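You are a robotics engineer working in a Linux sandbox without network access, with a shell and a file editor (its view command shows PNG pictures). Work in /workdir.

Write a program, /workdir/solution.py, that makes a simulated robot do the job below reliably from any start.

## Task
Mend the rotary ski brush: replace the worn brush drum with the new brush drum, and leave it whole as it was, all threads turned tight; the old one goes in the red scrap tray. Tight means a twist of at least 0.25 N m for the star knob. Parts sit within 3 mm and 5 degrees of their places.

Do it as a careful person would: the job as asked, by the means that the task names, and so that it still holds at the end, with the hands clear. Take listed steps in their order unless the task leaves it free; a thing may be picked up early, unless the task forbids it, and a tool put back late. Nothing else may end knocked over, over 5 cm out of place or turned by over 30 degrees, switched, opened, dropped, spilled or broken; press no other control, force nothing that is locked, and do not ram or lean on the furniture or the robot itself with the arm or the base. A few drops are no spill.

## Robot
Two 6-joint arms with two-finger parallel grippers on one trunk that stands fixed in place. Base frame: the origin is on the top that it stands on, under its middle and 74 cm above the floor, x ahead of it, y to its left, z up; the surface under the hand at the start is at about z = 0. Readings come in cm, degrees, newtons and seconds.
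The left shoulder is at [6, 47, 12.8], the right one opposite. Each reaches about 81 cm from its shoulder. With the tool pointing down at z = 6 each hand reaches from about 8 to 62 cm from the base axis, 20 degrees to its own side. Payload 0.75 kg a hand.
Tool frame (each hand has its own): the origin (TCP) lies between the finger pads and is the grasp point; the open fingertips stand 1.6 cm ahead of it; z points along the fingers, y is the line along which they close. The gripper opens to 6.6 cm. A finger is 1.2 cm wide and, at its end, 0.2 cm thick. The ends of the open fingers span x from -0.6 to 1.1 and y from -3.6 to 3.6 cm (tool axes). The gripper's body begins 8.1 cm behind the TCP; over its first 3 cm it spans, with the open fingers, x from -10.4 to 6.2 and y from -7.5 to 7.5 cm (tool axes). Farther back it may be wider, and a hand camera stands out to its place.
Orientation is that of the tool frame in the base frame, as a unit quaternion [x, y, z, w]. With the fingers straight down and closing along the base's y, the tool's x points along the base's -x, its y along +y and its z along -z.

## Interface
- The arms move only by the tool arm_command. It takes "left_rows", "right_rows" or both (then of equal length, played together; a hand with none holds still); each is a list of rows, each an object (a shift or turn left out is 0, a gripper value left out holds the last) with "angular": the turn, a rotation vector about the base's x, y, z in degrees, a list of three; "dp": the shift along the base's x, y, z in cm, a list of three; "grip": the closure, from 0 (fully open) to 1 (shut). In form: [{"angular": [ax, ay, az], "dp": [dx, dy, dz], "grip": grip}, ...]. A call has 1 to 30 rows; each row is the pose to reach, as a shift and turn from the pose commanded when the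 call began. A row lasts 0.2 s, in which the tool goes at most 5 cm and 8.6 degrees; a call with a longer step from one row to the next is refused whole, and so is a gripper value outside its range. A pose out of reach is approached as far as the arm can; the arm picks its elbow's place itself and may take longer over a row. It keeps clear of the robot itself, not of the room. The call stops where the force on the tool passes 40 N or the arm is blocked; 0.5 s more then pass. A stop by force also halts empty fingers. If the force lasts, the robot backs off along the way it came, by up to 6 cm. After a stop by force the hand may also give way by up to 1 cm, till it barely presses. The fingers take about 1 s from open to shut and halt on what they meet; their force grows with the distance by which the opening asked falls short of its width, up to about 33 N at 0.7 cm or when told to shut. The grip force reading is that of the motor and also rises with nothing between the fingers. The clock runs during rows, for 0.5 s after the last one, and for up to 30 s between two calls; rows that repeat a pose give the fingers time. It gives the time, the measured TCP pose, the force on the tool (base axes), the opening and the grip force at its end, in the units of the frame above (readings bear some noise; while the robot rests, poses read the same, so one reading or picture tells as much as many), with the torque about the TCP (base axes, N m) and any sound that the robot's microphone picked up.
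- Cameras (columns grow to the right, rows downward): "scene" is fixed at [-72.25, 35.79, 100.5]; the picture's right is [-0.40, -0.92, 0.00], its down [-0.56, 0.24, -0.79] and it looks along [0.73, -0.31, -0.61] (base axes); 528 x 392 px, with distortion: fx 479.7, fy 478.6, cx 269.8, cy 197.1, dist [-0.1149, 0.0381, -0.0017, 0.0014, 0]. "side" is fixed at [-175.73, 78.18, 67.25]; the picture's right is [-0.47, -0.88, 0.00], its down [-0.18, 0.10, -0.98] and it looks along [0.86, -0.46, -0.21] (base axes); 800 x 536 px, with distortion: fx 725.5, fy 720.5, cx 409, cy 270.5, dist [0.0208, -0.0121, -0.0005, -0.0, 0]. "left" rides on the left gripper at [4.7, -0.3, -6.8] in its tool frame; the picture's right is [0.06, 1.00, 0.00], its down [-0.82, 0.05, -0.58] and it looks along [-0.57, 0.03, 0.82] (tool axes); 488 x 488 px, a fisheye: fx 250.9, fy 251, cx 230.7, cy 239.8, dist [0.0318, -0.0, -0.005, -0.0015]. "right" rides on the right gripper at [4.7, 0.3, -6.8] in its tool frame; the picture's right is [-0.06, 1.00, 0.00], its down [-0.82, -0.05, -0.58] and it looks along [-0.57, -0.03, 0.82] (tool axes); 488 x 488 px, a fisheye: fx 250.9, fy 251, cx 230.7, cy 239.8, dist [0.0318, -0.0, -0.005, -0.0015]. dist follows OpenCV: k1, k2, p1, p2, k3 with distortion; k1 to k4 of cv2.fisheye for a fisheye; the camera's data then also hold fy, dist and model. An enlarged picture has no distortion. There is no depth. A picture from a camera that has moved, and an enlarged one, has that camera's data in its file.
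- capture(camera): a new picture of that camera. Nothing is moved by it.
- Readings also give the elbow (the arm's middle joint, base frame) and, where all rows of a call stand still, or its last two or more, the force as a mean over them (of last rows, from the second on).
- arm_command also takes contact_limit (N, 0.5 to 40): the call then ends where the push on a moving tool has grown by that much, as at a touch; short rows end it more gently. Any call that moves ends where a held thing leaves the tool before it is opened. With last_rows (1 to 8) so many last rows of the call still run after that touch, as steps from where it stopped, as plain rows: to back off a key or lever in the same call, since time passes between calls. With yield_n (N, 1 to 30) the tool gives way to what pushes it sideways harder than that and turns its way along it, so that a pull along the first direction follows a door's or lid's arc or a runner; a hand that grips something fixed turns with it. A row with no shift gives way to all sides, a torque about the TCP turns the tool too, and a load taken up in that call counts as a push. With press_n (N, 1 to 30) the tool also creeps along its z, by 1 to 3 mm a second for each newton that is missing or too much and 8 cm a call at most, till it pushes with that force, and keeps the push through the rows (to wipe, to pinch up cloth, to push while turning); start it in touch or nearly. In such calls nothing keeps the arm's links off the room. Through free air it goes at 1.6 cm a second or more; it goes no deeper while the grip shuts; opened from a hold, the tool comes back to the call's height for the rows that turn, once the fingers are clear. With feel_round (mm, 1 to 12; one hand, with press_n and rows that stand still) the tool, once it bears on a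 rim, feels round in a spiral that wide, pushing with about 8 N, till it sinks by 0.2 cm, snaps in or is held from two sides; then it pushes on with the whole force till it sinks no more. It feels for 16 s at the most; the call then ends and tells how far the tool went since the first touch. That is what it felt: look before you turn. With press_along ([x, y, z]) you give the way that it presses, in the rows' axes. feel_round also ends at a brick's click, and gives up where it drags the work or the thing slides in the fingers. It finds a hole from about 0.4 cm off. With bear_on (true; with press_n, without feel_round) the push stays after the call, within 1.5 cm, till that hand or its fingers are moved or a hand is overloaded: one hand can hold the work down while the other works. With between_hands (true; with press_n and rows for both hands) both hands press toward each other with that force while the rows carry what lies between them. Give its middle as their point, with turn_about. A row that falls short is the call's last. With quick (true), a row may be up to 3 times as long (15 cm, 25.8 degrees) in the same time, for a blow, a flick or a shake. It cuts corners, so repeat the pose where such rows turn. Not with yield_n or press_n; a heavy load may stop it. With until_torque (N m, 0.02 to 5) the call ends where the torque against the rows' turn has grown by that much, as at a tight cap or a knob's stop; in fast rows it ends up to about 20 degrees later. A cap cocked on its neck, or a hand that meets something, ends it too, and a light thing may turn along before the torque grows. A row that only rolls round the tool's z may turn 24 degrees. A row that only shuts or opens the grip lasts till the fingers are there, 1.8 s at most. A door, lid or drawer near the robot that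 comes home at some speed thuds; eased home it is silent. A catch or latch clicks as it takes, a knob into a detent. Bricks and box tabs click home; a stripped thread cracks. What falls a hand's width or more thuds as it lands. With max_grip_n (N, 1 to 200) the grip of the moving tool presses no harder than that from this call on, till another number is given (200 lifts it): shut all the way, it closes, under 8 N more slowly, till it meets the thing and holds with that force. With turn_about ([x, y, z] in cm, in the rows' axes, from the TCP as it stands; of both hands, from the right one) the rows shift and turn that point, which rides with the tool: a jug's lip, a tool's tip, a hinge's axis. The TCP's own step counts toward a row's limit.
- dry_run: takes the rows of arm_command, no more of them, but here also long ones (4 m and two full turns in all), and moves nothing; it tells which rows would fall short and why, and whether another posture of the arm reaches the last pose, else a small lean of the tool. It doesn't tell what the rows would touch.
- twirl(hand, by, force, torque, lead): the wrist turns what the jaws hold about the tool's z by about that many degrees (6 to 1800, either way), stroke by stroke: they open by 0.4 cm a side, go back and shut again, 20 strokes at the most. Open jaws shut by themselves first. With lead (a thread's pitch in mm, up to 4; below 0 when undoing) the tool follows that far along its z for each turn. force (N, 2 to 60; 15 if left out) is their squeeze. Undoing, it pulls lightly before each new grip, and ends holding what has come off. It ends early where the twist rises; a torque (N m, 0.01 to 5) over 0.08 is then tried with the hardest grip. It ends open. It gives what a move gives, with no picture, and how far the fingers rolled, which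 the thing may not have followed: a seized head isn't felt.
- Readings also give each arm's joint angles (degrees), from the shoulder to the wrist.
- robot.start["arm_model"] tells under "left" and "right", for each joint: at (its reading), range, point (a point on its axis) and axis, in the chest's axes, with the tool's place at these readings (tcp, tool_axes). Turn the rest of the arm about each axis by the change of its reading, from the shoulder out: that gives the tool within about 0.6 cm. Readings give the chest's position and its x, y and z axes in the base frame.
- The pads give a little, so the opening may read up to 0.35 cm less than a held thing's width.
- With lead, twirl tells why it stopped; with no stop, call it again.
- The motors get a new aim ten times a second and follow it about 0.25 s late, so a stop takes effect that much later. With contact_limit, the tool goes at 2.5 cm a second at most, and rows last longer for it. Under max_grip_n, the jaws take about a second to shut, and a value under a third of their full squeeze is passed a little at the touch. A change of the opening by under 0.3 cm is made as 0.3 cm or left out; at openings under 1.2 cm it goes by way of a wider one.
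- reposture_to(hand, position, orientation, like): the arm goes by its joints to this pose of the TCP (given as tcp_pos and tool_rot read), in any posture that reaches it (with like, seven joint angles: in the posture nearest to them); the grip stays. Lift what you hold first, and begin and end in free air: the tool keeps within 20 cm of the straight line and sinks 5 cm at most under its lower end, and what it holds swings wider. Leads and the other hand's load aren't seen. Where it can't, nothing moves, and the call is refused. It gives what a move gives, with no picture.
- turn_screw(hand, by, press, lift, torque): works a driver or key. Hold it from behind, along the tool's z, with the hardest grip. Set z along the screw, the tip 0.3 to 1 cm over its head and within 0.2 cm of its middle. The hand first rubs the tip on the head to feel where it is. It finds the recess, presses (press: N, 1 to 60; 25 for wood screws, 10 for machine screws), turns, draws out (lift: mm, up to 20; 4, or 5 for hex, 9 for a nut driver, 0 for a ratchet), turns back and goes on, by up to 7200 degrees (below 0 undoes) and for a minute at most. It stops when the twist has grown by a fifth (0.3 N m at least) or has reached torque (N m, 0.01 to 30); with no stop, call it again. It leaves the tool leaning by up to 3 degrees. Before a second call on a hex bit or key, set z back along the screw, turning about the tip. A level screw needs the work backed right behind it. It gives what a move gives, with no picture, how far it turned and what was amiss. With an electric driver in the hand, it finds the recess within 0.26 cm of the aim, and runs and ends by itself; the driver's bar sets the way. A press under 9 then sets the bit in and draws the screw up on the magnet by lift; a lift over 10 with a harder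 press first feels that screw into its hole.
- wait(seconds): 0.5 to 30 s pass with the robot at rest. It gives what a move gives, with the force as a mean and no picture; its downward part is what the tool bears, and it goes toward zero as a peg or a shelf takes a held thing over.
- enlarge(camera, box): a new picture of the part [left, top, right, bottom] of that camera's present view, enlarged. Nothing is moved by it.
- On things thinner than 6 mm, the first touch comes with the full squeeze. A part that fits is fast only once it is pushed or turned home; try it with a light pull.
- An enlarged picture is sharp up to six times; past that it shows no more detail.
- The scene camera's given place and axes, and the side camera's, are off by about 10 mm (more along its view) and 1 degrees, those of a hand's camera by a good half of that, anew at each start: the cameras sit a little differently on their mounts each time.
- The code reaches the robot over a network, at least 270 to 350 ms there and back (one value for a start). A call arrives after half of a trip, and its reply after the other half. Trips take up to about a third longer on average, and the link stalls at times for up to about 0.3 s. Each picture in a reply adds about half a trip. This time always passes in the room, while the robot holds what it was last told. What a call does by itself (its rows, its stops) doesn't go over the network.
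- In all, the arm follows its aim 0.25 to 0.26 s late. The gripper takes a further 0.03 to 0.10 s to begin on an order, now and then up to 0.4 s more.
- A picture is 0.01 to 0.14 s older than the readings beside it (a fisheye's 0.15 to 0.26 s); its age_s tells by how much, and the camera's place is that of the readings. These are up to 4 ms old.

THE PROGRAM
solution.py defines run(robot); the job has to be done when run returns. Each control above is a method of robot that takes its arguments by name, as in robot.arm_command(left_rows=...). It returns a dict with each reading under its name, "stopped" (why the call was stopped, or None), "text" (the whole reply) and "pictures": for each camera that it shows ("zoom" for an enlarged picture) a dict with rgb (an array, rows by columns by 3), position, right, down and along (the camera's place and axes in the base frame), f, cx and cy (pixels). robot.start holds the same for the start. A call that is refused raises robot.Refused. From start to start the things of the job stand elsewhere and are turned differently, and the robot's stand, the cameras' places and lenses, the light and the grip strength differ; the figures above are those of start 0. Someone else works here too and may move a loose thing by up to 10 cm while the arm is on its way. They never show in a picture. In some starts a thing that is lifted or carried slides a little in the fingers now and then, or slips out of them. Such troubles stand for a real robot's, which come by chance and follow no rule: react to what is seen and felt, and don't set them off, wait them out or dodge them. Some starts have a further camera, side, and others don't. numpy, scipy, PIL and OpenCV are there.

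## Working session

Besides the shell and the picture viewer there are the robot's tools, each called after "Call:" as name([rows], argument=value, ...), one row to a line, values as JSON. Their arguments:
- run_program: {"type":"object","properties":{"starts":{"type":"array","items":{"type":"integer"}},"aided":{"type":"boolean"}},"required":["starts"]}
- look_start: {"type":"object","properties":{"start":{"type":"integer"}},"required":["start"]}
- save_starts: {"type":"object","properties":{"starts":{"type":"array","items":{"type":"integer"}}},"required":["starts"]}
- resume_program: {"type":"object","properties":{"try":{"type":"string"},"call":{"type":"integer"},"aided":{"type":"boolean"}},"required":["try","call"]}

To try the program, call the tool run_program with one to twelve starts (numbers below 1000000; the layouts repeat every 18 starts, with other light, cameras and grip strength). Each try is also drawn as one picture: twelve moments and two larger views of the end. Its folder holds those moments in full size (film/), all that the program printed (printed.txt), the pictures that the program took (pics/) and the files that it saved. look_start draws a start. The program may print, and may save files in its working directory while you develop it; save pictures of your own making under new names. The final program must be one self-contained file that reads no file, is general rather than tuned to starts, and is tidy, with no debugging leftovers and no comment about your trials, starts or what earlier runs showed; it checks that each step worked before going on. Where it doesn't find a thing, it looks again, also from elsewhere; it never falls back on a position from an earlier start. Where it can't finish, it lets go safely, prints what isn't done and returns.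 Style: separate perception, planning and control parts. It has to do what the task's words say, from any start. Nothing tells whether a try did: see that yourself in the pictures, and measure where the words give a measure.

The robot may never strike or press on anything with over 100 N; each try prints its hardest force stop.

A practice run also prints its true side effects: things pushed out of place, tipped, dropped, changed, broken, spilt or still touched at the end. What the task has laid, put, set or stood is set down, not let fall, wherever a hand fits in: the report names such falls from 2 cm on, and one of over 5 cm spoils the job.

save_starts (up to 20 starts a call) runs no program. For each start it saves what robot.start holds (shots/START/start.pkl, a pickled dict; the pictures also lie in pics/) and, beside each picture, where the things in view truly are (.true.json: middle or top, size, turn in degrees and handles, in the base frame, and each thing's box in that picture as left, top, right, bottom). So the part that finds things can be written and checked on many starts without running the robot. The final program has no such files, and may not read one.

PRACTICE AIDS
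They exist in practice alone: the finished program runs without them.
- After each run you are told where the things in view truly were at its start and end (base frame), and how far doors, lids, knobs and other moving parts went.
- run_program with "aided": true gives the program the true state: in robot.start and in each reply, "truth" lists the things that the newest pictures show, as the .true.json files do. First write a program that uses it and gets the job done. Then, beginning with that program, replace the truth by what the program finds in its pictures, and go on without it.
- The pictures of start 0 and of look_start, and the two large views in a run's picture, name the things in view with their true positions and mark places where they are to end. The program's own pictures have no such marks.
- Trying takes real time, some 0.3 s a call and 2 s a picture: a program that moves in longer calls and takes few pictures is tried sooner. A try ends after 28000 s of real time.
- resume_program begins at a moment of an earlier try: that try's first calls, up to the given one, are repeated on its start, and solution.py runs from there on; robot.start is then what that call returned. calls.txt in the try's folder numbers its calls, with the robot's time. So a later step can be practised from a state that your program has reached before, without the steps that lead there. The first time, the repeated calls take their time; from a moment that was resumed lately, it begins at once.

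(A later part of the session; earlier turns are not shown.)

```bash
cd /workdir; cat src/50*.py src/55*.py src/60*.py
```

```text
# =============================================================================
# Control: the arm and its camera
# =============================================================================

FULL_OPENING = 6.6
LIGHT_PULL = 9.0                                              # N as read: over the friction, under the stand's weight
JOINT_SLACK = np.array([0.25, 0.4, 0.5, 0.18, 0.12, 0.22])    # how far friction makes a joint trail its aim
USUAL_SAG = np.array([0, -0.5, -0.5, 0, 0.05, 0])             # how far weight does
JOINT_SCATTER = 0.17                                          # and how unevenly it comes to rest


class Arm:
    """The right arm. All poses that it takes and gives are true ones, as far as it is calibrated."""

    def __init__(self, robot):
        self.robot = robot
        self.chain = Kinematics(robot.start)
        self.shoulder = self.chain.points[0]
        self.joint_offsets = np.zeros(6)
        self.flange = np.eye(4)
        self.load = None                # the part in the jaws
        self.hold = np.eye(4)           # its pose in the tool's axes
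        self.read(robot.start)
        self.sag = USUAL_SAG.copy()
        self.sag_doubt = np.full(6, 0.1)
        self.aim = self.joints + self.sag
        self.goal = self.pose
        self.lens = View(robot.start["pictures"]["right"])
        self.stated_mount = inverse(self.chain.forward(self.joints)) @ self.lens.stated
        self.mount = self.stated_mount

    def read(self, reply):
        self.opening = reply["right_grip_width"]
        self.pull = -reply["right_wrist_force"][2]
        self.twist = reply["right_wrist_torque"][2]
        coarse = np.array(reply["right_joint angles"])[self.chain.live]
        tool, jacobian = self.chain.jacobian(coarse)
        self.joints = coarse + np.linalg.pinv(jacobian[:3]) @ (reply["right_tcp_pos"] - tool[:3, 3])

    def pose_at(self, joints):
        return self.chain.forward(joints + self.joint_offsets) @ self.flange

    @property
    def pose(self):
        return self.pose_at(self.joints)

    @property
    def height(self):
        return self.pose[2, 3]

    def posture(self, target):
        joints = self.chain.posture(target @ inverse(self.flange))
        return None if joints is None else joints - self.joint_offsets

    def joint_path(self, poses):
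        path = [self.joints + self.joint_offsets]
        for target in poses:
            path.append(self.chain.solve(target @ inverse(self.flange), path[-1]))
            if path[-1] is None:
                raise Mishap("a pose is out of the arm's reach")
        return np.array(path) - self.joint_offsets

    def sweep(self, origin, target):
        """Poses on the way from origin (left out) to target on which all joints turn evenly."""
        first, last = self.posture(origin), self.posture(target)
        if first is None or last is None:
            raise Mishap("a pose is out of the arm's reach")
        way = [self.pose_at(joints) for joints in np.linspace(first, last, 11)]
        steps = np.array([gap(b, a) for a, b in zip(way, way[1:])]).reshape(-1, 2, 3)
        count = int(np.ceil(10 * (np.linalg.norm(steps, axis=2) / (4, 7)).max() + 1e-6))
        return [self.pose_at(joints) for joints in np.linspace(first, last, count + 1)[1:]]

    def rows(self, stated_poses):
        origin = self.chain.forward(self.aim)
        return [{"dp": way[:3].tolist(), "angular": way[3:].tolist()} for way in (gap(p, origin) for p in stated_poses)]

    def can_take(self, target):
        """Whether the arm would come down to this pose, and a little nearer, without meeting itself."""
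        nearer = moved(target, -0.3 * heading(yaw_toward(target[:3, 3] - self.shoulder)))
        high = [at_height(end, max(20, end[2, 3])) for end in (self.pose, nearer)]
        way = self.joint_path([high[0], *self.sweep(*high)[::3], high[1], nearer])[1:]
        reply = self.robot.dry_run(right_rows=self.rows(self.chain.forward(joints + self.sag) for joints in way))
        return "would fall short" not in reply["text"]

    def play(self, aims, opening=None):
        """Sets the jaws, then takes the joints' aims through the given ones. Tells whether nothing stopped it."""
        steps = [self.chain.forward(self.aim)]
        for aim in aims:
            steps += line(steps[-1], self.chain.forward(aim), 4.8, 8.4)
        steps = steps[opening is None:]
        stopped = False
        while steps and not stopped:
            batch, steps = steps[:30], steps[30:]
            rows = self.rows(batch)
            if opening is not None:
                rows[0]["grip"] = 1 - min(opening, FULL_OPENING) / FULL_OPENING
            reply = self.robot.arm_command(right_rows=rows)
            self.read(reply)
            self.aim = self.chain.solve(batch[-1], self.joints)
            stopped = bool(reply["stopped"]) or "out of reach" in reply["text"]
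        if stopped:
            self.read(self.robot.wait(seconds=1.0))
            self.start_afresh()
        if self.load and self.opening < self.load.width - 0.7:
            part, self.load = self.load, None
            raise Mishap(f"the {part.name} slipped out of the fingers")
        return not stopped

    def start_afresh(self):
        """After a call that ended early, the arm is told to stay where it is."""
        self.aim = self.joints.copy()
        self.sag_doubt += 0.1

    def follow(self, poses, opening=None, free=True):
        """Goes through poses, aiming each joint ahead by as much as it trails.
        From a move through free air it learns how far the joints sag."""
        path = self.joint_path(poses)
        lead = np.clip(self.aim - self.joints - self.sag, -JOINT_SLACK, JOINT_SLACK)
        aims = []
        for before, after in zip(path, path[1:]):
            share = np.clip(np.abs(after - before) / 0.2, 0, 1)
            lead = lead + share * (np.sign(after - before) * JOINT_SLACK - lead)
            aims.append(after + self.sag + lead)
        self.goal = poses[-1]
        self.sag_doubt += 0.002 + (0.006 * np.ptp(path[:, 1:5], axis=0).max()) ** 2
        if not self.play(aims, opening):
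            raise Mishap("the arm was stopped on its way")
        if free:
            telling = np.abs(path[-1] - path[max(-3, -len(path))]) > 0.4
            gain = telling * self.sag_doubt / (self.sag_doubt + JOINT_SCATTER ** 2)
            self.sag += gain * (path[-1] - self.joints)
            self.sag_doubt *= 1 - gain

    def go(self, target, opening=None, free=True):
        self.follow(line(self.pose, target), opening, free)

    def settle(self, target):
        """Comes down to target till the hand is right over its place."""
        for _ in range(3):
            self.go(moved(target, 0.8 * UP))
            self.go(target)
            if apart(self.pose, target) < 0.12:
                break

    def lower(self, poses):
        """Goes down through poses, one at a time, till it meets something. Tells whether it did."""
        usual = np.clip(self.height - self.goal[2, 3], -0.15, 0.1)
        for target in poses:
            if target[2, 3] < self.height:
                self.follow([target], free=False)
                lag = self.height - target[2, 3]
                if lag > usual + 0.28:
                    return True
                usual += 0.4 * (lag - usual)
        return False

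    def ease(self):
        """Stops pressing or pulling."""
        self.go(at_height(self.goal, self.height), free=False)

    def rises(self):
        """Pulls lightly on what the jaws hold. Tells whether that came along; if not, it eases off."""
        start = self.height
        for lift in np.arange(0.3, 2, 0.25):
            self.go(at_height(self.goal, start + lift), free=False)
            if self.pull > LIGHT_PULL:
                break
            if self.height > start + 0.7:
                return True
        self.go(at_height(self.goal, start), free=False)
        return False

    def feel_for_hole(self):
        self.read(self.robot.arm_command(right_rows=[{}] * 3, press_n=6, press_along=[0, 0, -1], feel_round=5))
        self.start_afresh()
        self.goal = at_height(self.goal, self.height)

    def grip(self, opening):
        self.play([], opening)

    def view(self, picture, through_load=False):
        """A picture of the hand's camera with its true pose, and with the fingers and the load masked."""
        view = View(picture)
        view.joints = self.chain.posture(view.stated @ inverse(self.stated_mount))
        view.tool = self.pose_at(view.joints)
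        view.camera = view.tool @ self.mount
        for side in (1, -1):
            view.hide(apply(view.tool, (np.array(FINGER_CORNERS) + (0, self.opening / 2, 0)) * (1, side, 1)))
        if self.load and not through_load:
            view.hide(apply(view.tool @ self.hold, np.r_[self.load.rim(0), self.load.rim(self.load.face)]))
        return view

    def look(self):
        return self.view(self.robot.capture(camera="right")["pictures"]["right"])

    def look_at(self, point, radius, through_load=False):
        """An enlarged picture of the hand's camera that takes in a ball of this radius about point."""
        self.lens.camera = self.pose @ self.mount
        size = np.array(self.lens.rgb.shape[1::-1])
        angle = np.arctan(radius / np.linalg.norm(point - self.lens.camera[:3, 3]))
        half = np.clip(self.lens.picture["f"] * angle, size.min() / 12, size.min() / 2)
        centre = np.clip(self.lens.project(point), half, size - half)
        box = [int(round(v)) for v in (*(centre - half), *(centre + half))]
        return self.view(self.robot.enlarge(camera="right", box=box)["pictures"]["zoom"], through_load)


def calibrate_mount(arm, picture):
    """Finds the camera's true seat on the hand from the fingers in its picture. Tells whether it did."""
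    view, fingers = View(picture, arm.stated_mount), finger_outline(arm.opening)
    shifts = grid((1.2, 0.1), (1.2, 0.1), (2.1, 0.15)) @ arm.stated_mount[:3, :3].T
    guess, _ = search_pose(view, fingers, np.eye(4), shifts, blur=1.2)
    found, share = fit_pose(view, fingers, guess, (1, 1, 1, 0.2, 0.2, 0.2), (4, 3, 2))
    arm.mount = inverse(found) @ arm.stated_mount
    return share > 0.5


def calibrate_joints(arm, sightings):
    """Finds the joints' offsets from sightings (joint readings, pose in the camera's axes) of the stand.
    Gives the stand's pose, or None if the sightings don't agree."""
    first = arm.pose_at(sightings[0][0]) @ arm.mount @ sightings[0][1]
    tip = pose(SHAFT_TIP * UP)
    scatter = np.repeat([0.05, 0.2], 3)

    def unpack(values):
        arm.joint_offsets = np.r_[0, values[:5]]
        arm.flange = nudge(values[5:11])
        return upright(np.r_[first[:2, 3], 0] + values[11:14], yaw_of(first) + values[14])

    def misses(values):
        stand = unpack(values)
        errors = [gap(arm.pose_at(joints) @ arm.mount @ seen @ tip, stand @ tip) for joints, seen in sightings]
        return np.r_[(np.array(errors) / scatter).ravel(),
                     values[:5] / 2.0, values[5:8] / 0.05, values[8:11] / 0.5, values[13] / 0.15]

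    result = least_squares(misses, np.zeros(15), loss="soft_l1", f_scale=2.0)
    stand = unpack(result.x)
    worst = np.abs(result.fun[:6 * len(sightings)]).reshape(-1, 6).max(1)
    return stand if (worst < 4).sum() >= 4 else None


# =============================================================================
# Planning: where the hand has room
# =============================================================================

LEAN = 42                       # puts the camera over the part and keeps the shoulder off the trunk
SHOULDER_LIMIT = 76.0           # past this turn of the first joint the arm meets the trunk
USUAL_SIDE = -86                # where the wrist best lies, counted from the direction away from the shoulder
USUAL_REACH = 32.0
FINGERTIP_SETBACK = 1.6         # standing back this far, the hand holds a part with its very tips
HAND_BALLS = np.array([         # x, y, z in tool axes, and radius
    (0.2, 3.4, 0.9, 0.7), (0.2, -3.4, 0.9, 0.7), (0.0, 3.9, -1.5, 1.4), (0.0, -3.9, -1.5, 1.4),
    (0.0, 4.2, -4.7, 2.2), (0.0, -4.2, -4.7, 2.2), (0.0, 5.0, -9.8, 2.8), (0.0, -5.0, -9.8, 2.8),
    (-9.3, 1.0, -10.6, 1.5), (-9.3, -1.0, -10.6, 1.5), (-7.5, 0.0, -13.0, 3.2), (-5.0, 0.0, -10.5, 2.4),
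    (5.0, 0.0, -9.0, 3.2), (0.0, 0.0, -11.0, 3.5), (0.0, 0.0, -16.0, 4.5), (0.0, 0.0, -21.0, 5.5),
])


def hand_pose(position, azimuth, lean=LEAN):
    return pose(position, leaning(azimuth, lean))


def azimuth_of(tool):
    """The direction in which the wrist lies, seen from the TCP."""
    return np.degrees(np.arctan2(-tool[0, 1], tool[1, 1]))


def grasp_pose(part, place, azimuth, setback=None):
    setback = part.setback if setback is None else setback
    return hand_pose(place[:3, 3] + part.grasp * UP + setback * heading(azimuth), azimuth)


def putting(hold, position, azimuth):
    """The hand's pose that stands a held part upright at position, with the wrist toward azimuth."""
    tool = pose(position) @ inverse(hold)
    return swung(tool, position, azimuth - azimuth_of(tool))


class Planner:
    """Chooses poses and ways for the hand among the things on the table."""

    def __init__(self, arm, table):
        self.arm = arm
        self.table = table

    def clearance(self, tool, ignore=()):
        """The least gap between the hand and anything else."""
        return float((self.table.distance(apply(tool, HAND_BALLS[:, :3]), ignore) - HAND_BALLS[:, 3]).min())

    def room(self, tool):
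        """The same for the hand with what it carries."""
        room = self.clearance(tool)
        if self.arm.load:
            foot = np.r_[self.arm.load.rim(0), [(0, 0, 0)]]
            room = min(room, self.table.distance(apply(tool @ self.arm.hold, foot)).min())
        return room

    def freedom(self, tool):
        """How many degrees the joints stay from their limits in this pose."""
        joints = self.arm.posture(tool)
        if joints is None:
            return -np.inf
        low, high = self.arm.chain.range.T
        return min((joints - low).min(), (high - joints).min(), SHOULDER_LIMIT - abs(joints[0]))

    def outward(self, place):
        return yaw_toward(place[:3, 3] - self.arm.shoulder)

    def comfort(self, tool, ignore=()):
        """How well the hand can work in this pose and come down to it; minus infinity if not at all."""
        clearance = self.clearance(tool, ignore)
        if clearance < -1:
            return -np.inf
        freedom = min(self.freedom(tool), self.freedom(at_height(tool, 24)))
        if freedom < 1:
            return -np.inf
        unusual = abs(wrap(azimuth_of(tool) - self.outward(tool) - USUAL_SIDE))
        return min(clearance, 4) - 3 * max(0, 1.5 - clearance) + 0.2 * min(freedom, 10) - 0.012 * unusual

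    def azimuths(self, place, yaw=0.0, step=0):
        """The directions to consider for the wrist at a place, at whole steps from yaw."""
        outward = self.outward(place)
        return [outward + side for side in wrap(np.arange(0, 360, step or 10) + yaw - outward) if side < 35]

    def choose(self, tools, merits, purpose):
        """The best of some poses among those that the arm can take."""
        for k in np.argsort(merits)[::-1]:
            if np.isfinite(merits[k]) and self.arm.can_take(tools[k]):
                return tools[k]
        raise Mishap(f"the hand has no room to {purpose}")

    def seatings(self, part, hold):
        """The hand's poses in which a part, held like this, sits on the shaft."""
        seat = self.table.seat(part)
        azimuths = self.azimuths(seat, azimuth_of(seat @ inverse(hold)), part.key)
        return [putting(hold, seat[:3, 3], azimuth) for azimuth in azimuths]

    def seating(self, part, hold):
        tools = self.seatings(part, hold)
        return self.choose(tools, [self.comfort(tool, [STAND]) for tool in tools], f"fit the {part.name}")

    def taking_off(self, part):
        tools = [grasp_pose(part, self.table.seat(part), azimuth) for azimuth in self.azimuths(self.table.seat(part))]
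        return self.choose(tools, [self.comfort(tool, [STAND]) for tool in tools], f"take off the {part.name}")

    def grasps(self, part, place):
        """The ways to pick a part up, and their merits. They allow for how it will have to sit on the shaft."""
        tools, merits = [], []
        for azimuth in self.azimuths(place, yaw_of(place), part.flats):
            for share in (0, 0.5, 1):
                tool = grasp_pose(part, place, azimuth, part.setback + share * (FINGERTIP_SETBACK - part.setback))
                merit = self.comfort(tool, [part]) - 3 * share
                if part.key and np.isfinite(merit):
                    merit += max([-10] + [self.comfort(end, [STAND]) for end in self.seatings(part, inverse(tool) @ place)])
                tools.append(tool)
                merits.append(merit)
        return tools, merits

    def picking_up(self, part):
        return self.choose(*self.grasps(part, self.table.places[part]), f"pick up the {part.name}")

    def strokes(self, middle_of_knob):
        """The middle azimuth and the lean with which the hand best swings through a sixth of a turn."""
        for lean in (LEAN, LEAN + 4, LEAN + 8):
            middles = self.azimuths(pose(middle_of_knob), step=5)
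            comforts = [self.comfort(hand_pose(middle_of_knob, azimuth, lean), [STAND]) for azimuth in sorted(middles)]
            merits = np.lib.stride_tricks.sliding_window_view(comforts, 13).min(1)
            if np.isfinite(merits.max()):
                return sorted(middles)[6 + merits.argmax()], lean
        raise Mishap("the hand has no room to turn the knob")

    def tray_poses(self, hold):
        floor = at_height(self.table.places[TRAY], TRAY_FLOOR)
        tools = [putting(hold, floor[:3, 3], azimuth) for azimuth in self.azimuths(floor)]
        return tools, [self.comfort(tool, [TRAY, WORN_DRUM]) for tool in tools]

    def reserved(self):
        """Hand poses that are still to come, so that nothing gets put in their way."""
        table = self.table
        tools = [self.best(*self.tray_poses(inverse(grasp_pose(WORN_DRUM, np.eye(4), 0))))]
        tools += [self.best(*self.grasps(NEW_DRUM, table.places[NEW_DRUM]))] if NEW_DRUM in table.places else []
        stand = table.seat(NEW_DRUM)
        return tools + [grasp_pose(NEW_DRUM, stand, self.outward(stand) + USUAL_SIDE + turn) for turn in (-30, 0, 30)]

    @staticmethod
    def best(tools, merits):
        return tools[int(np.argmax(merits))]

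    def free_spots(self, part):
        """Points on the bare top where a part is in nobody's way, and the merit of each."""
        table = self.table
        spots = table.cells[::2, ::2].reshape(-1, 3)
        spots = spots[look_up(signed_distance(table.bare), spots) < -part.radius - 2]
        hands = np.concatenate([np.c_[apply(tool, HAND_BALLS[:, :3]), HAND_BALLS[:, 3]] for tool in self.reserved()])
        aside = np.linalg.norm(spots[:, None, :2] - hands[:, :2], axis=2) - part.radius
        spare = (column_distance(aside, hands[:, 2] - part.size[3]) - hands[:, 3]).min(1)
        spare = np.minimum(spare, table.distance(spots) - part.radius - 1)
        reach = np.linalg.norm(spots - self.arm.shoulder * (1, 1, 0), axis=1)
        way = np.linalg.norm(spots - table.places[STAND][:3, 3], axis=1)
        merits = np.minimum(spare, 4) - 0.15 * np.abs(reach - USUAL_REACH) - 0.02 * way
        return spots[spare > 1], merits[spare > 1]

    def parking(self, part, hold):
        """The hand's pose that sets a held part down out of the way, turned so that it is easy to fit again."""
        stand = self.table.places[STAND]
        natural = azimuth_of(stand @ inverse(hold)) - self.outward(stand) if part.key == 360 else USUAL_SIDE
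        options = []
        for spot, merit in zip(*self.free_spots(part)):
            for side in USUAL_SIDE + np.arange(-40, 41, 20):
                options.append((putting(hold, spot, self.outward(pose(spot)) + side), merit - 0.02 * abs(wrap(side - natural))))
        options.sort(key=lambda option: -option[1] - min(self.clearance(option[0]), 4))
        return self.choose([tool for tool, _ in options[:60]], [self.comfort(tool) + merit for tool, merit in options[:60]],
                           f"set the {part.name} down")

    def viewpoint(self, target, back, height):
        """A pose at least this high over the top, and so far back from target, from which the camera sees it."""
        options = list(itertools.product({height, max(height, OVER_ALL)}, (back, back + 6), self.azimuths(target, step=20)))
        tools = [hand_pose(np.r_[target[:2, 3], level] + far * heading(azimuth), azimuth) for level, far, azimuth in options]
        merits = [self.comfort(tool) + min(self.room(tool), 2) - 0.1 * level - far for tool, (level, far, _) in zip(tools, options)]
        return self.choose(tools, merits, "look")

    def route(self, target):
        """The lowest clear way to target: up, across and down."""
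        start = self.arm.pose
        if apart(start, target) < 0.5 and abs(wrap(azimuth_of(start) - azimuth_of(target))) < 5:
            return line(start, target)
        enough = min(2.5, *(self.room(at_height(end, 42)) - 0.5 for end in (start, target)))
        best, best_room = None, -1.0
        for height in np.arange(min(start[2, 3], target[2, 3]), 42, 2.0):
            ends = [at_height(end, max(height, end[2, 3])) for end in (start, target)]
            if min(map(self.freedom, ends)) > -1:
                across = self.arm.sweep(*ends)
                room = min(map(self.room, across))
                if room > best_room + 0.3 or room >= enough:
                    best, best_room = line(start, ends[0]) + across + line(ends[1], target), room
                if room >= enough:
                    break
        if best is None:
            raise Mishap("there is no clear way for the hand")
        return best
```

```bash
cd /workdir; sed -n 1,290p src/70*.py
```

```text
# =============================================================================
# Control: looking about
# =============================================================================

SURVEY = (((38, -40, 32), -90), ((33, -22, 32), -70), ((15, -22, 30), -30))         # TCP, azimuth of the wrist
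WIDER_SURVEY = (((22, -8, 32), -40), ((48, -22, 32), -110), ((42, -52, 32), -110), ((24, -36, 32), -60))
STATIONS = ((0, 24, 0, 38), (6, 21, -56, 35), (0, 18, -31, 42), (12, 22, -10, 42),  # how far back, height,
            (6, 19, 0, 20), (0, 19, 0, 55), (0, 18, 29, 42), (0, 18, 0, 38))        # swing of the wrist, lean


class Scout:
    """Takes the camera to things and keeps the table's record of them true."""

    def __init__(self, arm, table, planner):
        self.arm, self.table, self.planner = arm, table, planner
        self.pictures = [arm.lens.picture]
        self.calibrated = False
        self.stand_in_doubt = False

    def travel(self, target, opening=None):
        self.arm.follow(self.planner.route(target), opening)

    def tour(self, stops):
        for position, azimuth in stops:
            self.travel(hand_pose(position, azimuth, 35))
            yield self.arm.look()

    def sight(self, thing, place, **leeway):
        """The thing's pose as it is seen from here, near place, or None."""
        view = self.arm.look_at(apply(place, thing.face * UP), thing.radius + leeway["reach"] + 0.3)
        return sight(view, thing, place, **leeway)

    def get_bearings(self):
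        """Maps the top, finds the things on it, and calibrates the arm against the brush."""
        if not (calibrate_mount(self.arm, self.pictures[0]) or calibrate_mount(self.arm, self.arm.look().picture)):
            self.arm.mount = self.arm.stated_mount
        self.pictures += [view.picture for view in self.tour(SURVEY if len(self.pictures) == 1 else WIDER_SURVEY)]
        self.table.places.clear()
        places = self.read_survey(STAND, NEW_DRUM, TRAY)[STAND]
        self.record(STAND, self.confirm(WHOLE_BRUSH, places, reach=6, rise=1.6, tilt=(5, 5)))
        self.table.map_clutter()
        self.calibrate()
        for thing, places in self.read_survey(NEW_DRUM, TRAY).items():
            self.record(thing, self.confirm(thing, places, reach=2.5))
        self.table.map_clutter()
        self.calibrated = True

    def read_survey(self, *things):
        """Maps the top with each thing at its most likely place. Gives all the likely places of each."""
        views, places = [self.arm.view(picture) for picture in self.pictures], {}
        self.table.map_bare(views)
        for thing in things:
            places[thing] = likely_places(self.looks_of(thing), views, self.table)
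            self.record(thing, next(iter(places[thing]), None))
        self.table.map_clutter()
        return places

    def confirm(self, thing, places, height=OVER_ALL, **leeway):
        """Has a close look at each of the first few places. Gives the thing's pose at the first that holds it."""
        for place in places[:3]:
            self.travel(self.planner.viewpoint(place, back=16 if self.arm.load else 4, height=height))
            seen = self.sight(thing, place, turn=12, **leeway)
            if seen is not None:
                return plumbed(seen, SHAFT_TIP)
        return None

    def looks_of(self, thing):
        return WHOLE_BRUSH if thing is STAND and GUARD in self.table.stack else thing

    def record(self, thing, place):
        if place is None:
            raise Mishap(f"the {thing.name} is not to be seen")
        self.table.places[thing] = place

    def calibrate(self):
        arm, planner, brush, sightings = self.arm, self.planner, self.table.places[STAND], []
        middle = azimuth_of(planner.viewpoint(brush, back=0, height=20))
        for back, height, swing, lean in STATIONS:
            stations = [hand_pose(brush[:3, 3] + height * UP + far * heading(middle + swing), middle + swing, lean)
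                        for far in back + np.array([0, 1.5, 3, 5])]
            for station in [tool for tool in stations if planner.freedom(tool) > 1 and planner.room(tool) > 0][:1]:
                self.travel(station)
                view = arm.look_at(apply(brush, 6 * UP), 10.5)
                seen = sight(view, WHOLE_BRUSH, brush, reach=3, rise=1.6, turn=6, tilt=(5, 5))
                if seen is not None:
                    sightings.append((view.joints, inverse(view.camera) @ seen))
                    brush = plumbed(seen, SHAFT_TIP)
        self.record(STAND, calibrate_joints(arm, sightings) if len(sightings) >= 4 else None)

    def search(self, thing):
        """Looks for a thing that is not where it was: from above that place, then from all over."""
        last = self.table.places[thing]
        self.travel(self.planner.viewpoint(last, back=10 * bool(self.arm.load), height=OVER_ALL))
        for view in itertools.chain([self.arm.look()], self.tour(SURVEY + WIDER_SURVEY)):
            places = sorted(likely_places(self.looks_of(thing), [view], self.table)[:3], key=lambda place: apart(place, last) > 13)
            seen = self.confirm(thing, places, height=22, reach=2, rise=0.4 * isinstance(thing, Part))
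            if seen is not None:
                turned_back = thing is STAND and abs(wrap(yaw_of(seen) - yaw_of(last))) > 90     # the plate has no front
                return self.record(thing, moved(seen, turn=180 * turned_back * UP))
        if isinstance(thing, Part):
            del self.table.places[thing]
        self.record(thing, None)

    def refresh(self, thing, **leeway):
        """Brings the record of a thing up to date. Tells whether it was about where it had been."""
        place = self.table.places[thing]
        seen = self.sight(thing, place, reach=2.2, **leeway)
        if seen is None:
            self.search(thing)
            return False
        self.record(thing, seen)
        return apart(seen, place) < 1.2 and abs(wrap(yaw_of(seen) - yaw_of(place), thing.period or 360)) < 8

    def look_past_load(self, thing):
        height = max(20, 15 + self.arm.load.grasp)
        self.travel(self.planner.viewpoint(self.table.places[thing], back=16, height=height))

    def check_stand(self):
        """With a part in the hand, sees that the stand is still in its place, unless a doubt has just been settled."""
        if self.stand_in_doubt:
            self.stand_in_doubt = False
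            return
        stack = self.table.stack
        top, place = (stack[-1], self.table.seat(stack[-1])) if stack else (STAND, self.table.places[STAND])
        self.look_past_load(STAND)
        seen = self.sight(top, place, reach=1.5, turn=12)
        self.stand_in_doubt = seen is None or apart(seen, place) > 0.8
        if self.stand_in_doubt:
            raise Mishap("the stand is not seen where it was")

    def inspect(self, thing):
        """Measures the stand or the tray from right above it."""
        for _ in range(4):
            self.travel(self.planner.viewpoint(self.table.places[thing], back=0, height=18.5), FULL_OPENING)
            if self.refresh(thing, turn=12):
                return
        raise Mishap(f"the {thing.name} cannot be measured")

    def seated(self, part):
        """The part's pose on the shaft, or None if it is not seen in its seat."""
        self.inspect(STAND)
        seat = moved(self.table.seat(part), THREAD / 2 * (part is KNOB) * UP)
        seen = self.sight(part, seat, reach=0.5, rise=0.8)
        return seen if seen is not None and apart(seen, seat) < 0.4 and abs(seen[2, 3] - seat[2, 3]) < 0.8 else None

    def approach(self, part):
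        """Brings the hand over a part on the top, till it sees it there. Gives the pose to grasp it in."""
        for _ in range(6):
            place, tool = self.table.places[part], self.planner.picking_up(part)
            self.travel(moved(tool, 4.5 * UP), FULL_OPENING)
            if self.refresh(part, rise=0.8):
                return self.table.places[part] @ inverse(place) @ tool
        raise Mishap(f"the {part.name} cannot be made out")

    def measure_hold(self):
        """Sees how the part now sits in the fingers, for it may have slid. Tells whether it could be seen."""
        arm, part = self.arm, self.arm.load
        view = arm.look_at(apply(arm.pose @ arm.hold, part.face * UP), part.radius + 1, through_load=True)
        seen = sight(view, part, view.tool @ arm.hold, reach=0.8, rise=1.2, tilt=(5 * (part.face > 5), 0))
        if seen is not None:
            arm.hold = inverse(view.tool) @ seen
        return seen is not None


# =============================================================================
# Control: handling the parts
# =============================================================================

class Handler:
    """Takes parts off the shaft or the top, and puts them there."""

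    def __init__(self, scout):
        self.scout, self.arm, self.table, self.planner = scout, scout.arm, scout.table, scout.planner

    def grasp(self, part, place, tool):
        """From above, takes hold of the part at place and lifts it a little."""
        arm = self.arm
        arm.go(moved(tool, 2.6 * UP), part.width + 2.2)
        if arm.lower([moved(tool, height * UP) for height in (1.5, 0.7, 0)]) and arm.height > tool[2, 3] + 0.6:
            raise Mishap(f"the fingers met something over the {part.name}")
        arm.grip(0)
        if abs(arm.opening - part.width) > 0.5:
            raise Mishap(f"the fingers missed the {part.name}")
        self.lift(part, place)

    def lift(self, part, place):
        arm, table = self.arm, self.table
        arm.load, arm.hold = part, inverse(arm.pose) @ place
        table.places.pop(part, None)
        if part in table.stack:
            table.stack.remove(part)
        arm.go(moved(arm.goal, 1.5 * UP))

    def lift_over_shaft(self):
        foot = (self.arm.pose @ self.arm.hold)[2, 3]
        self.arm.go(moved(self.arm.goal, max(0, SHAFT_TIP + 2 - foot) * UP))

    def take_off(self, part):
        seen = self.scout.seated(part)
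        if seen is None:
            self.table.stack.remove(part)
            raise Mishap(f"the {part.name} is not seen on the shaft")
        tool = self.planner.taking_off(part)
        self.scout.travel(at_height(tool, max(tool[2, 3] + 3, SHAFT_TIP + 2)))
        self.grasp(part, upright(self.table.seat(part)[:3, 3], yaw_of(seen)), tool)
        self.lift_over_shaft()

    def pick_up(self, part):
        tool = self.scout.approach(part)
        self.grasp(part, self.table.places[part], tool)

    def let_go(self):
        arm, part = self.arm, self.arm.load
        arm.ease()
        arm.load = None
        arm.go(moved(arm.goal, 4.5 * UP), part.width + 1.1)

    def set_down(self, tool):
        """Stands the held part where it would be with the hand in this pose, feeling for the ground."""
        arm, part = self.arm, self.arm.load
        position = (tool @ arm.hold)[:3, 3]
        self.scout.travel(moved(tool, 3 * UP))
        self.scout.measure_hold()
        tool = putting(arm.hold, position, azimuth_of(tool))
        arm.go(moved(tool, 1.4 * UP))
        if not arm.lower(line(arm.goal, moved(tool, -1.8 * UP), 0.4)):
            raise Mishap(f"there is nothing under the {part.name}")
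        place = arm.pose @ arm.hold
        self.table.places[part] = upright(place[:3, 3], yaw_of(place))
        self.let_go()
        self.scout.refresh(part, rise=0.8)

    def park(self):
        self.set_down(self.planner.parking(self.arm.load, self.arm.hold))

    def hover_over_shaft(self, tool):
        """Holds the part's bore just over the shaft. Gives the hand's pose with the part in its seat."""
        arm, part = self.arm, self.arm.load
        self.scout.check_stand()
        self.scout.travel(moved(tool, (SHAFT_TIP + 2 - part.seat) * UP))
        if not self.scout.measure_hold():
            raise Mishap(f"the {part.name} sits badly in the fingers")
        if part.key:
            tool = min(self.planner.seatings(part, arm.hold), key=lambda end: abs(wrap(azimuth_of(end) - azimuth_of(tool))))
        else:
            tool = putting(arm.hold, self.table.seat(part)[:3, 3], azimuth_of(tool))
        if self.planner.freedom(tool) < 0.5:
            raise Mishap(f"the {part.name} sits too crookedly in the fingers")
        arm.settle(moved(tool, (SHAFT_TIP + 0.5 - part.seat - part.bore) * UP))
        return tool

    def put_on(self):
        """Slides the held part down the shaft to its seat."""
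        arm, part = self.arm, self.arm.load
        tool = self.hover_over_shaft(self.planner.seating(part, arm.hold))
        entered = moved(tool, (SHAFT_TIP - 0.7 - part.seat - part.bore) * UP)
        near = moved(tool, 0.8 * UP)
        way = line(arm.goal, entered, 0.41) + line(entered, near, 1.0) + line(near, moved(tool, -1.2 * UP), 0.41)
        for _ in range(3):
            if not arm.lower(way):
                raise Mishap(f"the {part.name} missed the shaft")
            if arm.height < tool[2, 3] + 0.8:
                self.table.stack.append(part)
                self.let_go()
                return
            arm.feel_for_hole()
        raise Mishap(f"the {part.name} does not go onto the shaft")


# =============================================================================
# Control: turning the knob
# =============================================================================

UNDO, TIGHTEN = 1, -1
LEAD = 0.125 / 360              # cm to the degree
JAWS_APART = 5.4
TIGHT = 0.42                    # N m: well over what is asked, and under what turns the whole stand


class Turner:
    """Turns the knob a sixth of a turn at a time, by swinging the hand round the shaft."""

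    def __init__(self, handler):
        self.handler, self.scout, self.arm, self.table = handler, handler.scout, handler.arm, handler.table
        self.undone = 0.0           # degrees from tight
        self.idle_twists = []       # what the twist reads while the knob runs freely
        self.axis = self.yaw = self.middle = self.lean = None

    @property
    def knob(self):
```

```bash
cd /workdir; sed -n 290,530p src/70*.py; cat dev/dbg.py dev/build.sh dev/main.py dev/sum.sh dev/lib.py
```

```text
    def knob(self):
        return upright(np.r_[self.axis, KNOB.seat + np.clip(self.undone * LEAD, 0, THREAD)], self.yaw)

    def tool(self, azimuth):
        return hand_pose(apply(self.knob, KNOB.grasp * UP), azimuth, self.lean)

    def arc(self, first, last, step=7.5):
        count = int(np.ceil(abs(last - first) / step - 0.3)) or 1
        return [self.tool(azimuth) for azimuth in np.linspace(first, last, count + 1)[1:]]

    def span(self, way):
        """The azimuths at which the next stroke begins, square to the knob's flats, and ends."""
        last = self.middle + 30 * way
        return last - way * ((way * (last - self.yaw) - 4) % 60 + 4), last

    def note(self, seen):
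        if seen is None:
            self.table.stack.remove(KNOB)
            raise Mishap("the knob is not seen on the shaft")
        self.axis, self.yaw = seen[:2, 3], yaw_of(seen)

    def reach(self, way):
        """Puts the open jaws round the knob."""
        self.note(self.scout.seated(KNOB))
        self.middle, self.lean = self.handler.planner.strokes(apply(self.knob, KNOB.grasp * UP))
        tool = self.tool(self.span(way)[0])
        self.scout.travel(moved(tool, 3 * UP))
        self.arm.go(tool, JAWS_APART)

    def turn(self, first, last, opening=None):
        self.arm.follow(self.arc(first, last), opening, free=False)
        if abs(self.arm.opening - KNOB.width) > 0.3:
            raise Mishap("the fingers missed the knob")
        self.undone += last - first
        self.yaw = last

    def swing_back(self, way, look):
        self.arm.follow(self.arc(self.yaw, self.span(way)[0]), JAWS_APART)
        if look:
            self.note(self.scout.sight(KNOB, self.knob, reach=0.6, rise=0.4, turn=12))
            self.arm.go(self.tool(self.span(way)[0]))

    def take_off(self):
        self.reach(UNDO)
        for count in range(1, 50):
            self.turn(*self.span(UNDO), opening=0)
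            if self.undone * LEAD > THREAD - 0.07 and self.arm.rises():
                self.handler.lift(KNOB, at_height(self.knob, self.arm.height - KNOB.grasp))
                return
            self.swing_back(UNDO, look=count % 8 == 1)
        raise Mishap("the knob does not come off")

    def start_thread(self):
        """Sets the held knob on the shaft and turns it till a light pull shows that it has caught."""
        arm, seat = self.arm, self.table.seat(KNOB)
        self.axis = seat[:2, 3]
        self.middle, self.lean = self.handler.planner.strokes(apply(seat, (KNOB.grasp + THREAD) * UP))
        tool = self.handler.hover_over_shaft(putting(arm.hold, seat[:3, 3], self.middle + 25))
        if not arm.lower(line(arm.goal, moved(tool, -0.3 * UP), 0.3)):
            raise Mishap("the knob missed the shaft")
        pressing = at_height(tool, arm.height - 0.3)
        arm.follow([swung(pressing, seat[:3, 3], -turn) for turn in np.linspace(7, 50, 7)], free=False)
        if arm.rises():
            raise Mishap("the knob's thread did not catch")
        self.yaw = yaw_of(arm.pose @ arm.hold)
        self.undone = min(self.undone, THREAD / LEAD + 90) - 50
        self.table.stack.append(KNOB)
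        self.handler.let_go()

    def tighten(self):
        """Runs the knob down, the last turns in small steps, till its twist has grown by TIGHT."""
        self.reach(TIGHTEN)
        for count in itertools.count(1):
            if self.creep() if self.undone < 240 and self.idle_twists else self.run_down():
                break
            if self.undone < -900:
                raise Mishap("the knob does not get tight")
            self.swing_back(TIGHTEN, look=count % 8 == 1)
        self.arm.go(moved(self.arm.goal, 4 * UP), JAWS_APART)

    def added_twist(self):
        return self.arm.twist - np.median(self.idle_twists)

    def run_down(self):
        """One whole stroke. Tells whether the knob got tight in it."""
        self.turn(*self.span(TIGHTEN), opening=0)
        self.idle_twists.append(self.arm.twist)
        return self.added_twist() > TIGHT

    def creep(self):
        """The same in small steps. A twist that stays high but grows no more is all that the stand will bear."""
        first, last = self.span(TIGHTEN)
        self.arm.grip(0)
        twists = [0]
        while first > last:
            step = min(first - last, 12 if twists[-1] < 0.12 else 5)
            self.turn(first, first - step)
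            first -= step
            twists.append(self.added_twist())
            if twists[-1] > TIGHT or min(twists[-4:]) > 0.75 * TIGHT:
                return True
        return False


# =============================================================================
# The job
# =============================================================================

class Job:
    """The steps of the repair. Each can be begun anew from whatever a mishap has left."""

    def __init__(self, robot):
        self.robot = robot
        self.arm, self.table = Arm(robot), Table()
        self.planner = Planner(self.arm, self.table)
        self.scout = Scout(self.arm, self.table, self.planner)
        self.handler = Handler(self.scout)
        self.turner = Turner(self.handler)

    def steps(self):
        return [("find the things", self.scout.get_bearings),
                ("take off the star knob", lambda: self.remove(KNOB)),
                ("take off the dust guard", lambda: self.remove(GUARD)),
                ("take off the clamp disc", lambda: self.remove(DISC)),
                ("put the worn drum in the scrap tray", self.scrap),
                ("fit the new drum", lambda: self.fit(NEW_DRUM)),
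                ("fit the clamp disc", lambda: self.fit(DISC)),
                ("fit the dust guard", lambda: self.fit(GUARD)),
                ("tighten the star knob", self.screw_on),
                ("check that the worn drum is in the tray", self.scrap)]

    def fetch(self, part):
        if part not in self.table.stack:
            self.handler.pick_up(part)
        elif part is KNOB:
            self.turner.take_off()
        else:
            self.handler.take_off(part)

    def remove(self, part):
        if part in self.table.stack:
            self.fetch(part)
            self.handler.park()

    def in_tray(self):
        places = self.table.places
        return WORN_DRUM in places and block_distance(places[WORN_DRUM][:3, 3], places[TRAY], (*TRAY.size[:3], 9)) < -2.5

    def scrap(self):
        if not self.in_tray():
            self.fetch(WORN_DRUM)
            self.scout.look_past_load(TRAY)
            self.scout.refresh(TRAY, turn=12)
            self.handler.set_down(self.planner.choose(*self.planner.tray_poses(self.arm.hold), "reach into the tray"))
        self.scout.inspect(TRAY)
        self.scout.refresh(WORN_DRUM, rise=0.8)
        if not self.in_tray():
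            raise Mishap("the worn drum is not in the tray")

    def fit(self, part):
        if part not in self.table.stack:
            self.fetch(part)
            self.handler.put_on()
        seen = self.scout.seated(part)
        if seen is None:
            self.table.stack.remove(part)
            raise Mishap(f"the {part.name} is not in its seat")
        if part is GUARD and self.askew(seen) > 2.5:
            self.fetch(part)
            raise Mishap("the dust guard is askew")

    def askew(self, guard):
        return abs(wrap(yaw_of(guard) - yaw_of(self.table.places[STAND])))

    def screw_on(self):
        if KNOB not in self.table.stack:
            self.fit(GUARD)
            self.fetch(KNOB)
            self.turner.start_thread()
        self.turner.tighten()
        guard = self.scout.seated(GUARD)
        if self.turner.undone > 800 or (guard is not None and self.askew(guard) > 4):
            self.fetch(KNOB)
            raise Mishap("the knob got tight with a part out of its seat")

    def look_for(self, part, where):
        """Finds a part that left the fingers over this place."""
        if self.scout.seated(part) is not None:
            self.table.stack.append(part)
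        else:
            self.table.places[part] = at_height(upright(where[:3, 3]), 0)
            self.scout.search(part)

    def recover(self):
        """Gets back to an empty hand in free air, with every part accounted for."""
        arm, table = self.arm, self.table
        if arm.load:
            if apart(arm.pose @ arm.hold, table.places[STAND]) < 5:
                self.handler.lift_over_shaft()
            self.handler.park()
        where = arm.pose
        arm.go(at_height(arm.pose, max(arm.height, 19)), min(arm.opening + 1.5, FULL_OPENING) if arm.opening > 1 else 3)
        arm.grip(FULL_OPENING)
        if self.scout.calibrated:
            for part in (KNOB, GUARD, DISC, WORN_DRUM, NEW_DRUM):
                if part not in table.stack and part not in table.places:
                    self.look_for(part, where)
            self.scout.inspect(STAND)

    def insist(self, step):
        for attempt in range(5):
            try:
                if attempt:
                    self.recover()
                step()
                return True
            except (Mishap, self.robot.Refused) as trouble:
                print(f"Trouble: {trouble}")
        return False

    def withdraw(self):
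        """Sets down whatever is held and takes the hand up and away."""
        if self.arm.load:
            self.recover()
        self.arm.go(at_height(self.arm.pose, max(self.arm.height, 20)), FULL_OPENING)
        self.scout.travel(hand_pose(*SURVEY[0], 35))


def run(robot):
    job = Job(robot)
    steps = job.steps()
    while steps and job.insist(steps[0][1]):
        steps.pop(0)
    job.insist(job.withdraw)
    print("Not done: " + "; ".join(name for name, _ in steps) if steps else "The brush is mended.")


import pickle, os, copyreg, time, functools, traceback
np.set_printoptions(precision=2, suppress=True, linewidth=190)
NAMES = {'star knob': 'star knob', 'dust guard': 'dust guard', 'clamp disc': 'clamp disc', 'worn drum': 'worn brush drum', 'new drum': 'new brush drum', 'scrap tray': 'red scrap tray', 'stand': 'brush stand', 'brush': 'brush stand', 'shaft': 'brush stand'}
THINGS = {t.name: t for t in (STAND, WHOLE_BRUSH, TRAY, KNOB, GUARD, DISC, WORN_DRUM, NEW_DRUM)}
LOG = None
for _k, _f in enumerate(FALLEN): NAMES[_f.name] = NAMES[_f.part.name]; THINGS[f'F{_k}'] = _f
def key_of(x): return [k for k, v in THINGS.items() if v is x][0]
def log(*a):
    if LOG is not None: print(*a, file=LOG, flush=True)
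class Spy:
    def __init__(s, robot): s.r = robot; s.start = robot.start; s.Refused = robot.Refused; s.truth = robot.start.get('truth') or []; s.log = []; s.n = 0; s.last = robot.start; s.t = 0; s.held = lambda: None
    def __getattr__(s, name):
        def call(**kw):
            s.n += 1; r = getattr(s.r, name)(**kw)
            for t in r.get('truth') or []:
                old = [u for u in s.truth if u['name'] == t['name']]; held = s.held()
                if old and 'centre' in t and t['name'] != held and (np.linalg.norm(np.subtract(t['centre'], old[0]['centre'])) > 0.6 or abs(t.get('tilt', 0) - old[0].get('tilt', 0)) > 10):
                    log('   ** MOVED', s.n, name, t['name'], old[0]['centre'], '->', t['centre'], 'yaw', old[0]['yaw'], t['yaw'], 'tilt', t.get('tilt'))
            if r.get('truth'): s.truth = r['truth'] + [dict(t, stale=True) for t in s.truth if t['name'] not in [u['name'] for u in r['truth']]]
            s.log.append((name, kw, {k: v for k, v in r.items() if k != 'pictures'}))
            if 't' in r:
                s.last = r; s.t = r['t']
                extra = [x for x in r['text'].split('\n') if not x.startswith(('left_', 'right_', 'chest', 't:', 'right joints'))]
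                if extra: log('   >>', s.n, str(extra)[:400])
            return r
        return call
    def thing(s, name):
        for t in s.truth:
            if t['name'] == NAMES.get(name, name): return t
        return dict(name=name, centre=[0,0,0], yaw=0, tilt=0, foot_top_z=[0,0], stale=True)
    def brief(s, name):
        t = s.thing(name); return f"{name} {t.get('centre')} y{t['yaw']} t{t.get('tilt')} f{t.get('foot_top_z', [0])[0]}{' (stale)' if t.get('stale') else ''}"
def overlay(view, outline, name, scale=1.5):
    im = cv2.resize(np.clip(255*(view.rgb[:,:,::-1]/255.)**0.7,0,255).astype(np.uint8), None, fx=scale, fy=scale, interpolation=cv2.INTER_CUBIC)
    if outline is not None:
        px = view.project(outline.points)
        for u, ok in zip((px+0.5)*scale-0.5, view.shows(px)):
            if np.abs(u).max() < 1e4: cv2.circle(im, (int(u[0]*16), int(u[1]*16)), 14, (0,255,0) if ok else (0,0,255), -1, cv2.LINE_AA, 4)
    if name: cv2.imwrite(name, im)
    return im
def enc(x):
    if isinstance(x, Thing): return ('THING', key_of(x))
    if isinstance(x, dict): return {enc(k): enc(v) for k, v in x.items()}
    if isinstance(x, list): return [enc(v) for v in x]
    return x
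def dec(x):
    if isinstance(x, tuple) and len(x) == 2 and isinstance(x[0], str) and x[0] == 'THING': return THINGS[x[1]]
    if isinstance(x, dict): return {dec(k): dec(v) for k, v in x.items()}
    if isinstance(x, list): return [dec(v) for v in x]
    return x
def plain(o): return enc({k: v for k, v in vars(o).items() if not isinstance(v, (Arm, Table, Planner, Scout, Handler, Turner, Kinematics, View, Spy)) and k != 'robot'})
def save_job(job, name, **kw):
    pickle.dump(dict({k: plain(getattr(job, k)) for k in ('arm', 'table', 'scout', 'turner')}, start=job.robot.start, n=job.robot.n, truth=job.robot.truth, **kw), open(name, 'wb'))
def load_job(robot, name):
    d = pickle.load(open(name, 'rb')); robot.start = d['start']; robot.n = d['n']; robot.truth = d['truth']; job = Job(robot)
    for k in ('arm', 'table', 'scout', 'turner'): vars(getattr(job, k)).update(dec(d[k]))
    return job, d
SIGHTS = []
def instrument(robot, job):
    g = globals(); plain_sight, plain_fit, plain_find = g['sight'], g['fit_pose'], g['likely_places']; last = {}
    def fit(*a, **k):
        r = plain_fit(*a, **k); last['fit'] = r; return r
    def spy_sight(view, thing, guess, **k):
        t0 = time.process_time(); r = plain_sight(view, thing, guess, **k); T, q = last['fit']
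        log(f'   sight#{len(SIGHTS)} {key_of(thing)} q{q:.2f}', T[:3,3], f'y{yaw_of(T):.1f} t{tilt_of(T):.1f} d', gap(T, guess)[:3], '|', robot.brief(thing.name), f'{time.process_time()-t0:.1f}s', 'NONE' if r is None else '')
        SIGHTS.append(dict(thing=key_of(thing), picture=view.picture, camera=view.camera, tool=view.tool, hidden=np.packbits(view.hidden), guess=guess, k=k, found=T, q=q, truth=robot.truth, n=robot.n))
        return r
    def spy_find(thing, views, table, *a):
        t0 = time.process_time(); r = plain_find(thing, views, table, *a)
        log('   find', thing.name, [(p[:2,3], round(yaw_of(p))) for p in r[:3]], '|', robot.brief(thing.name), f'{time.process_time()-t0:.1f}s'); return r
    g['sight'], g['fit_pose'], g['likely_places'] = spy_sight, fit, spy_find
    arm = job.arm; robot.held = lambda: arm.load and NAMES[arm.load.name]
    def state():
        e = gap(arm.pose, arm.goal); r = robot.last
        return f"p{arm.pose[:3,3]} az{azimuth_of(arm.pose):.0f} err{e[:3]} w{arm.opening} F{r['right_wrist_force']} Tz{arm.twist}" + (' | ' + robot.brief(arm.load.name) if arm.load else '')
    def trace(cls, name, level, after=True):
        f = getattr(cls, name)
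        @functools.wraps(f)
        def w(self, *a, **k):
            args = ' '.join(x.name if isinstance(x, Thing) else f'{x:.0f}' if isinstance(x, (int, float)) else '' for x in a)
            if level < 2: log(' '*level + f'[{robot.n} {robot.t}] {name} {args}')
            r = f(self, *a, **k)
            if level >= 2: log(' '*level + f'[{robot.n} {robot.t}] {name} {args}', r if isinstance(r, bool) else '', state(), robot.brief('star knob') + ' ' + robot.brief('stand') if name == 'turn' else '')
            return r
        setattr(cls, name, w)
    for cls, names in ((Job, 'remove scrap fit screw_on recover look_for withdraw'), (Scout, 'get_bearings')):
        for n in names.split(): trace(cls, n, 0)
    for cls, names in ((Scout, 'calibrate search check_stand inspect approach measure_hold'), (Handler, 'grasp take_off let_go set_down put_on'), (Turner, 'reach take_off start_thread tighten')):
        for n in names.split(): trace(cls, n, 1)
    trace(Turner, 'turn', 2)
    for n in 'follow grip lower rises feel_for_hole'.split(): trace(Arm, n, 4)
    plain_init = Mishap.__init__
    def init(self, *a): log('!!!! MISHAP', robot.n, robot.t, *a, state()); Exception.__init__(self, *a)
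    Mishap.__init__ = init
def dev_run(robot, state=None, only=None):
    global LOG
    LOG = open('log.txt', 'w'); robot = Spy(robot); first = 0
    if state: job, d = load_job(robot, state); first = d['step']
    else: job = Job(robot)
    instrument(robot, job); steps = job.steps(); done = True
    try:
        for k in range(first, only or len(steps)):
            if k: save_job(job, f'state{k}.pkl', step=k); log(f'==== step {k} at call {robot.n}')
            if not job.insist(steps[k][1]): print('NOT DONE', steps[k][0]); done = False; break
        if not only: job.insist(job.withdraw)
        else: save_job(job, f'state{only}.pkl', step=only)
        print('done' if done else 'gave up', robot.n, robot.t)
    finally:
        pickle.dump(SIGHTS, open('sights.pkl', 'wb')); pickle.dump(robot.log, open('calls.pkl', 'wb'))
#!/bin/bash
cd /workdir; cat src/*.py dev/dbg.py $1 > solution.py; python3 -m py_compile solution.py
def run(robot): dev_run(robot)
#!/bin/bash
for r in /workdir/runs/$1_*; do echo "$(basename $r): $(grep -c 'sight#' $r/log.txt) sights, low: $(grep 'sight#' $r/log.txt | grep -E 'q0\.[0-6]|NONE' | sed -E 's/ +sight(#[0-9]+) (.*) (q[0-9.]+) .*[0-9]s ?(NONE)?/\1 \2 \3\4/' | tr '\n' ';') $(tail -1 $r/printed.txt)"; grep -E "MISHAP|MOVED|>>" $r/log.txt | cut -c1-${2:-200} | head -${3:-8}; done
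import glob, json, pickle, sys, os
for _f in sorted(glob.glob('/workdir/src/*.py')): exec(compile(open(_f).read(), _f, 'exec'))
exec(compile(open('/workdir/dev/dbg.py').read(), '/workdir/dev/dbg.py', 'exec'))
def shot(s):
    start = pickle.load(open(f'/workdir/shots/{s}/start.pkl','rb')); seen = {}
    for f in glob.glob(f'/workdir/shots/{s}/pics/*.true.json'):
        d = json.load(open(f)); d = d if isinstance(d, list) else d.get('things', d)
        for t in d: seen[t['name']] = t
    return start, seen
class Stub:
    Refused = KeyError
    def dry_run(s, **k): return {'text': ''}
def load_run(path, s):
    views, log, truth0, cal = pickle.load(open(path + '/views.pkl', 'rb')); r = Stub(); r.start = shot(s % 18)[0]; job = Job(r); arm = job.arm
    arm.joint_offsets, arm.flange, arm.mount = cal['off'], cal['flange'], cal['mount']; out = []
    for tag, pic, joints, truth in views:
        v = arm.view(pic); v.tag = tag; v.truth = {t['name']: t for t in truth}; v.j0 = joints; out.append(v)
    return job, out, log
def load_sights(path):
    out = []
    for s in pickle.load(open(path + '/sights.pkl', 'rb')):
        v = View(s['picture'], s['camera']); v.tool = s['tool']; v.hidden = np.unpackbits(s['hidden'])[:v.hidden.size].reshape(v.hidden.shape) > 0
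        s['view'] = v; s['T'] = THINGS.get(s['thing']); s['truth'] = {t['name']: t for t in s['truth']}; out.append(s)
    return out
def layout_truth(s):
    t = dict(shot(s % 18)[1]); k = s % 18
    t['brush stand'] = dict(centre=[3.5,-16.3,6.6] if k in (0,3,4,11) else [7.1,-12.7,6.6] if k in (1,15,16) else [10.6,-16.3,6.6], yaw=-45)
    return t
```

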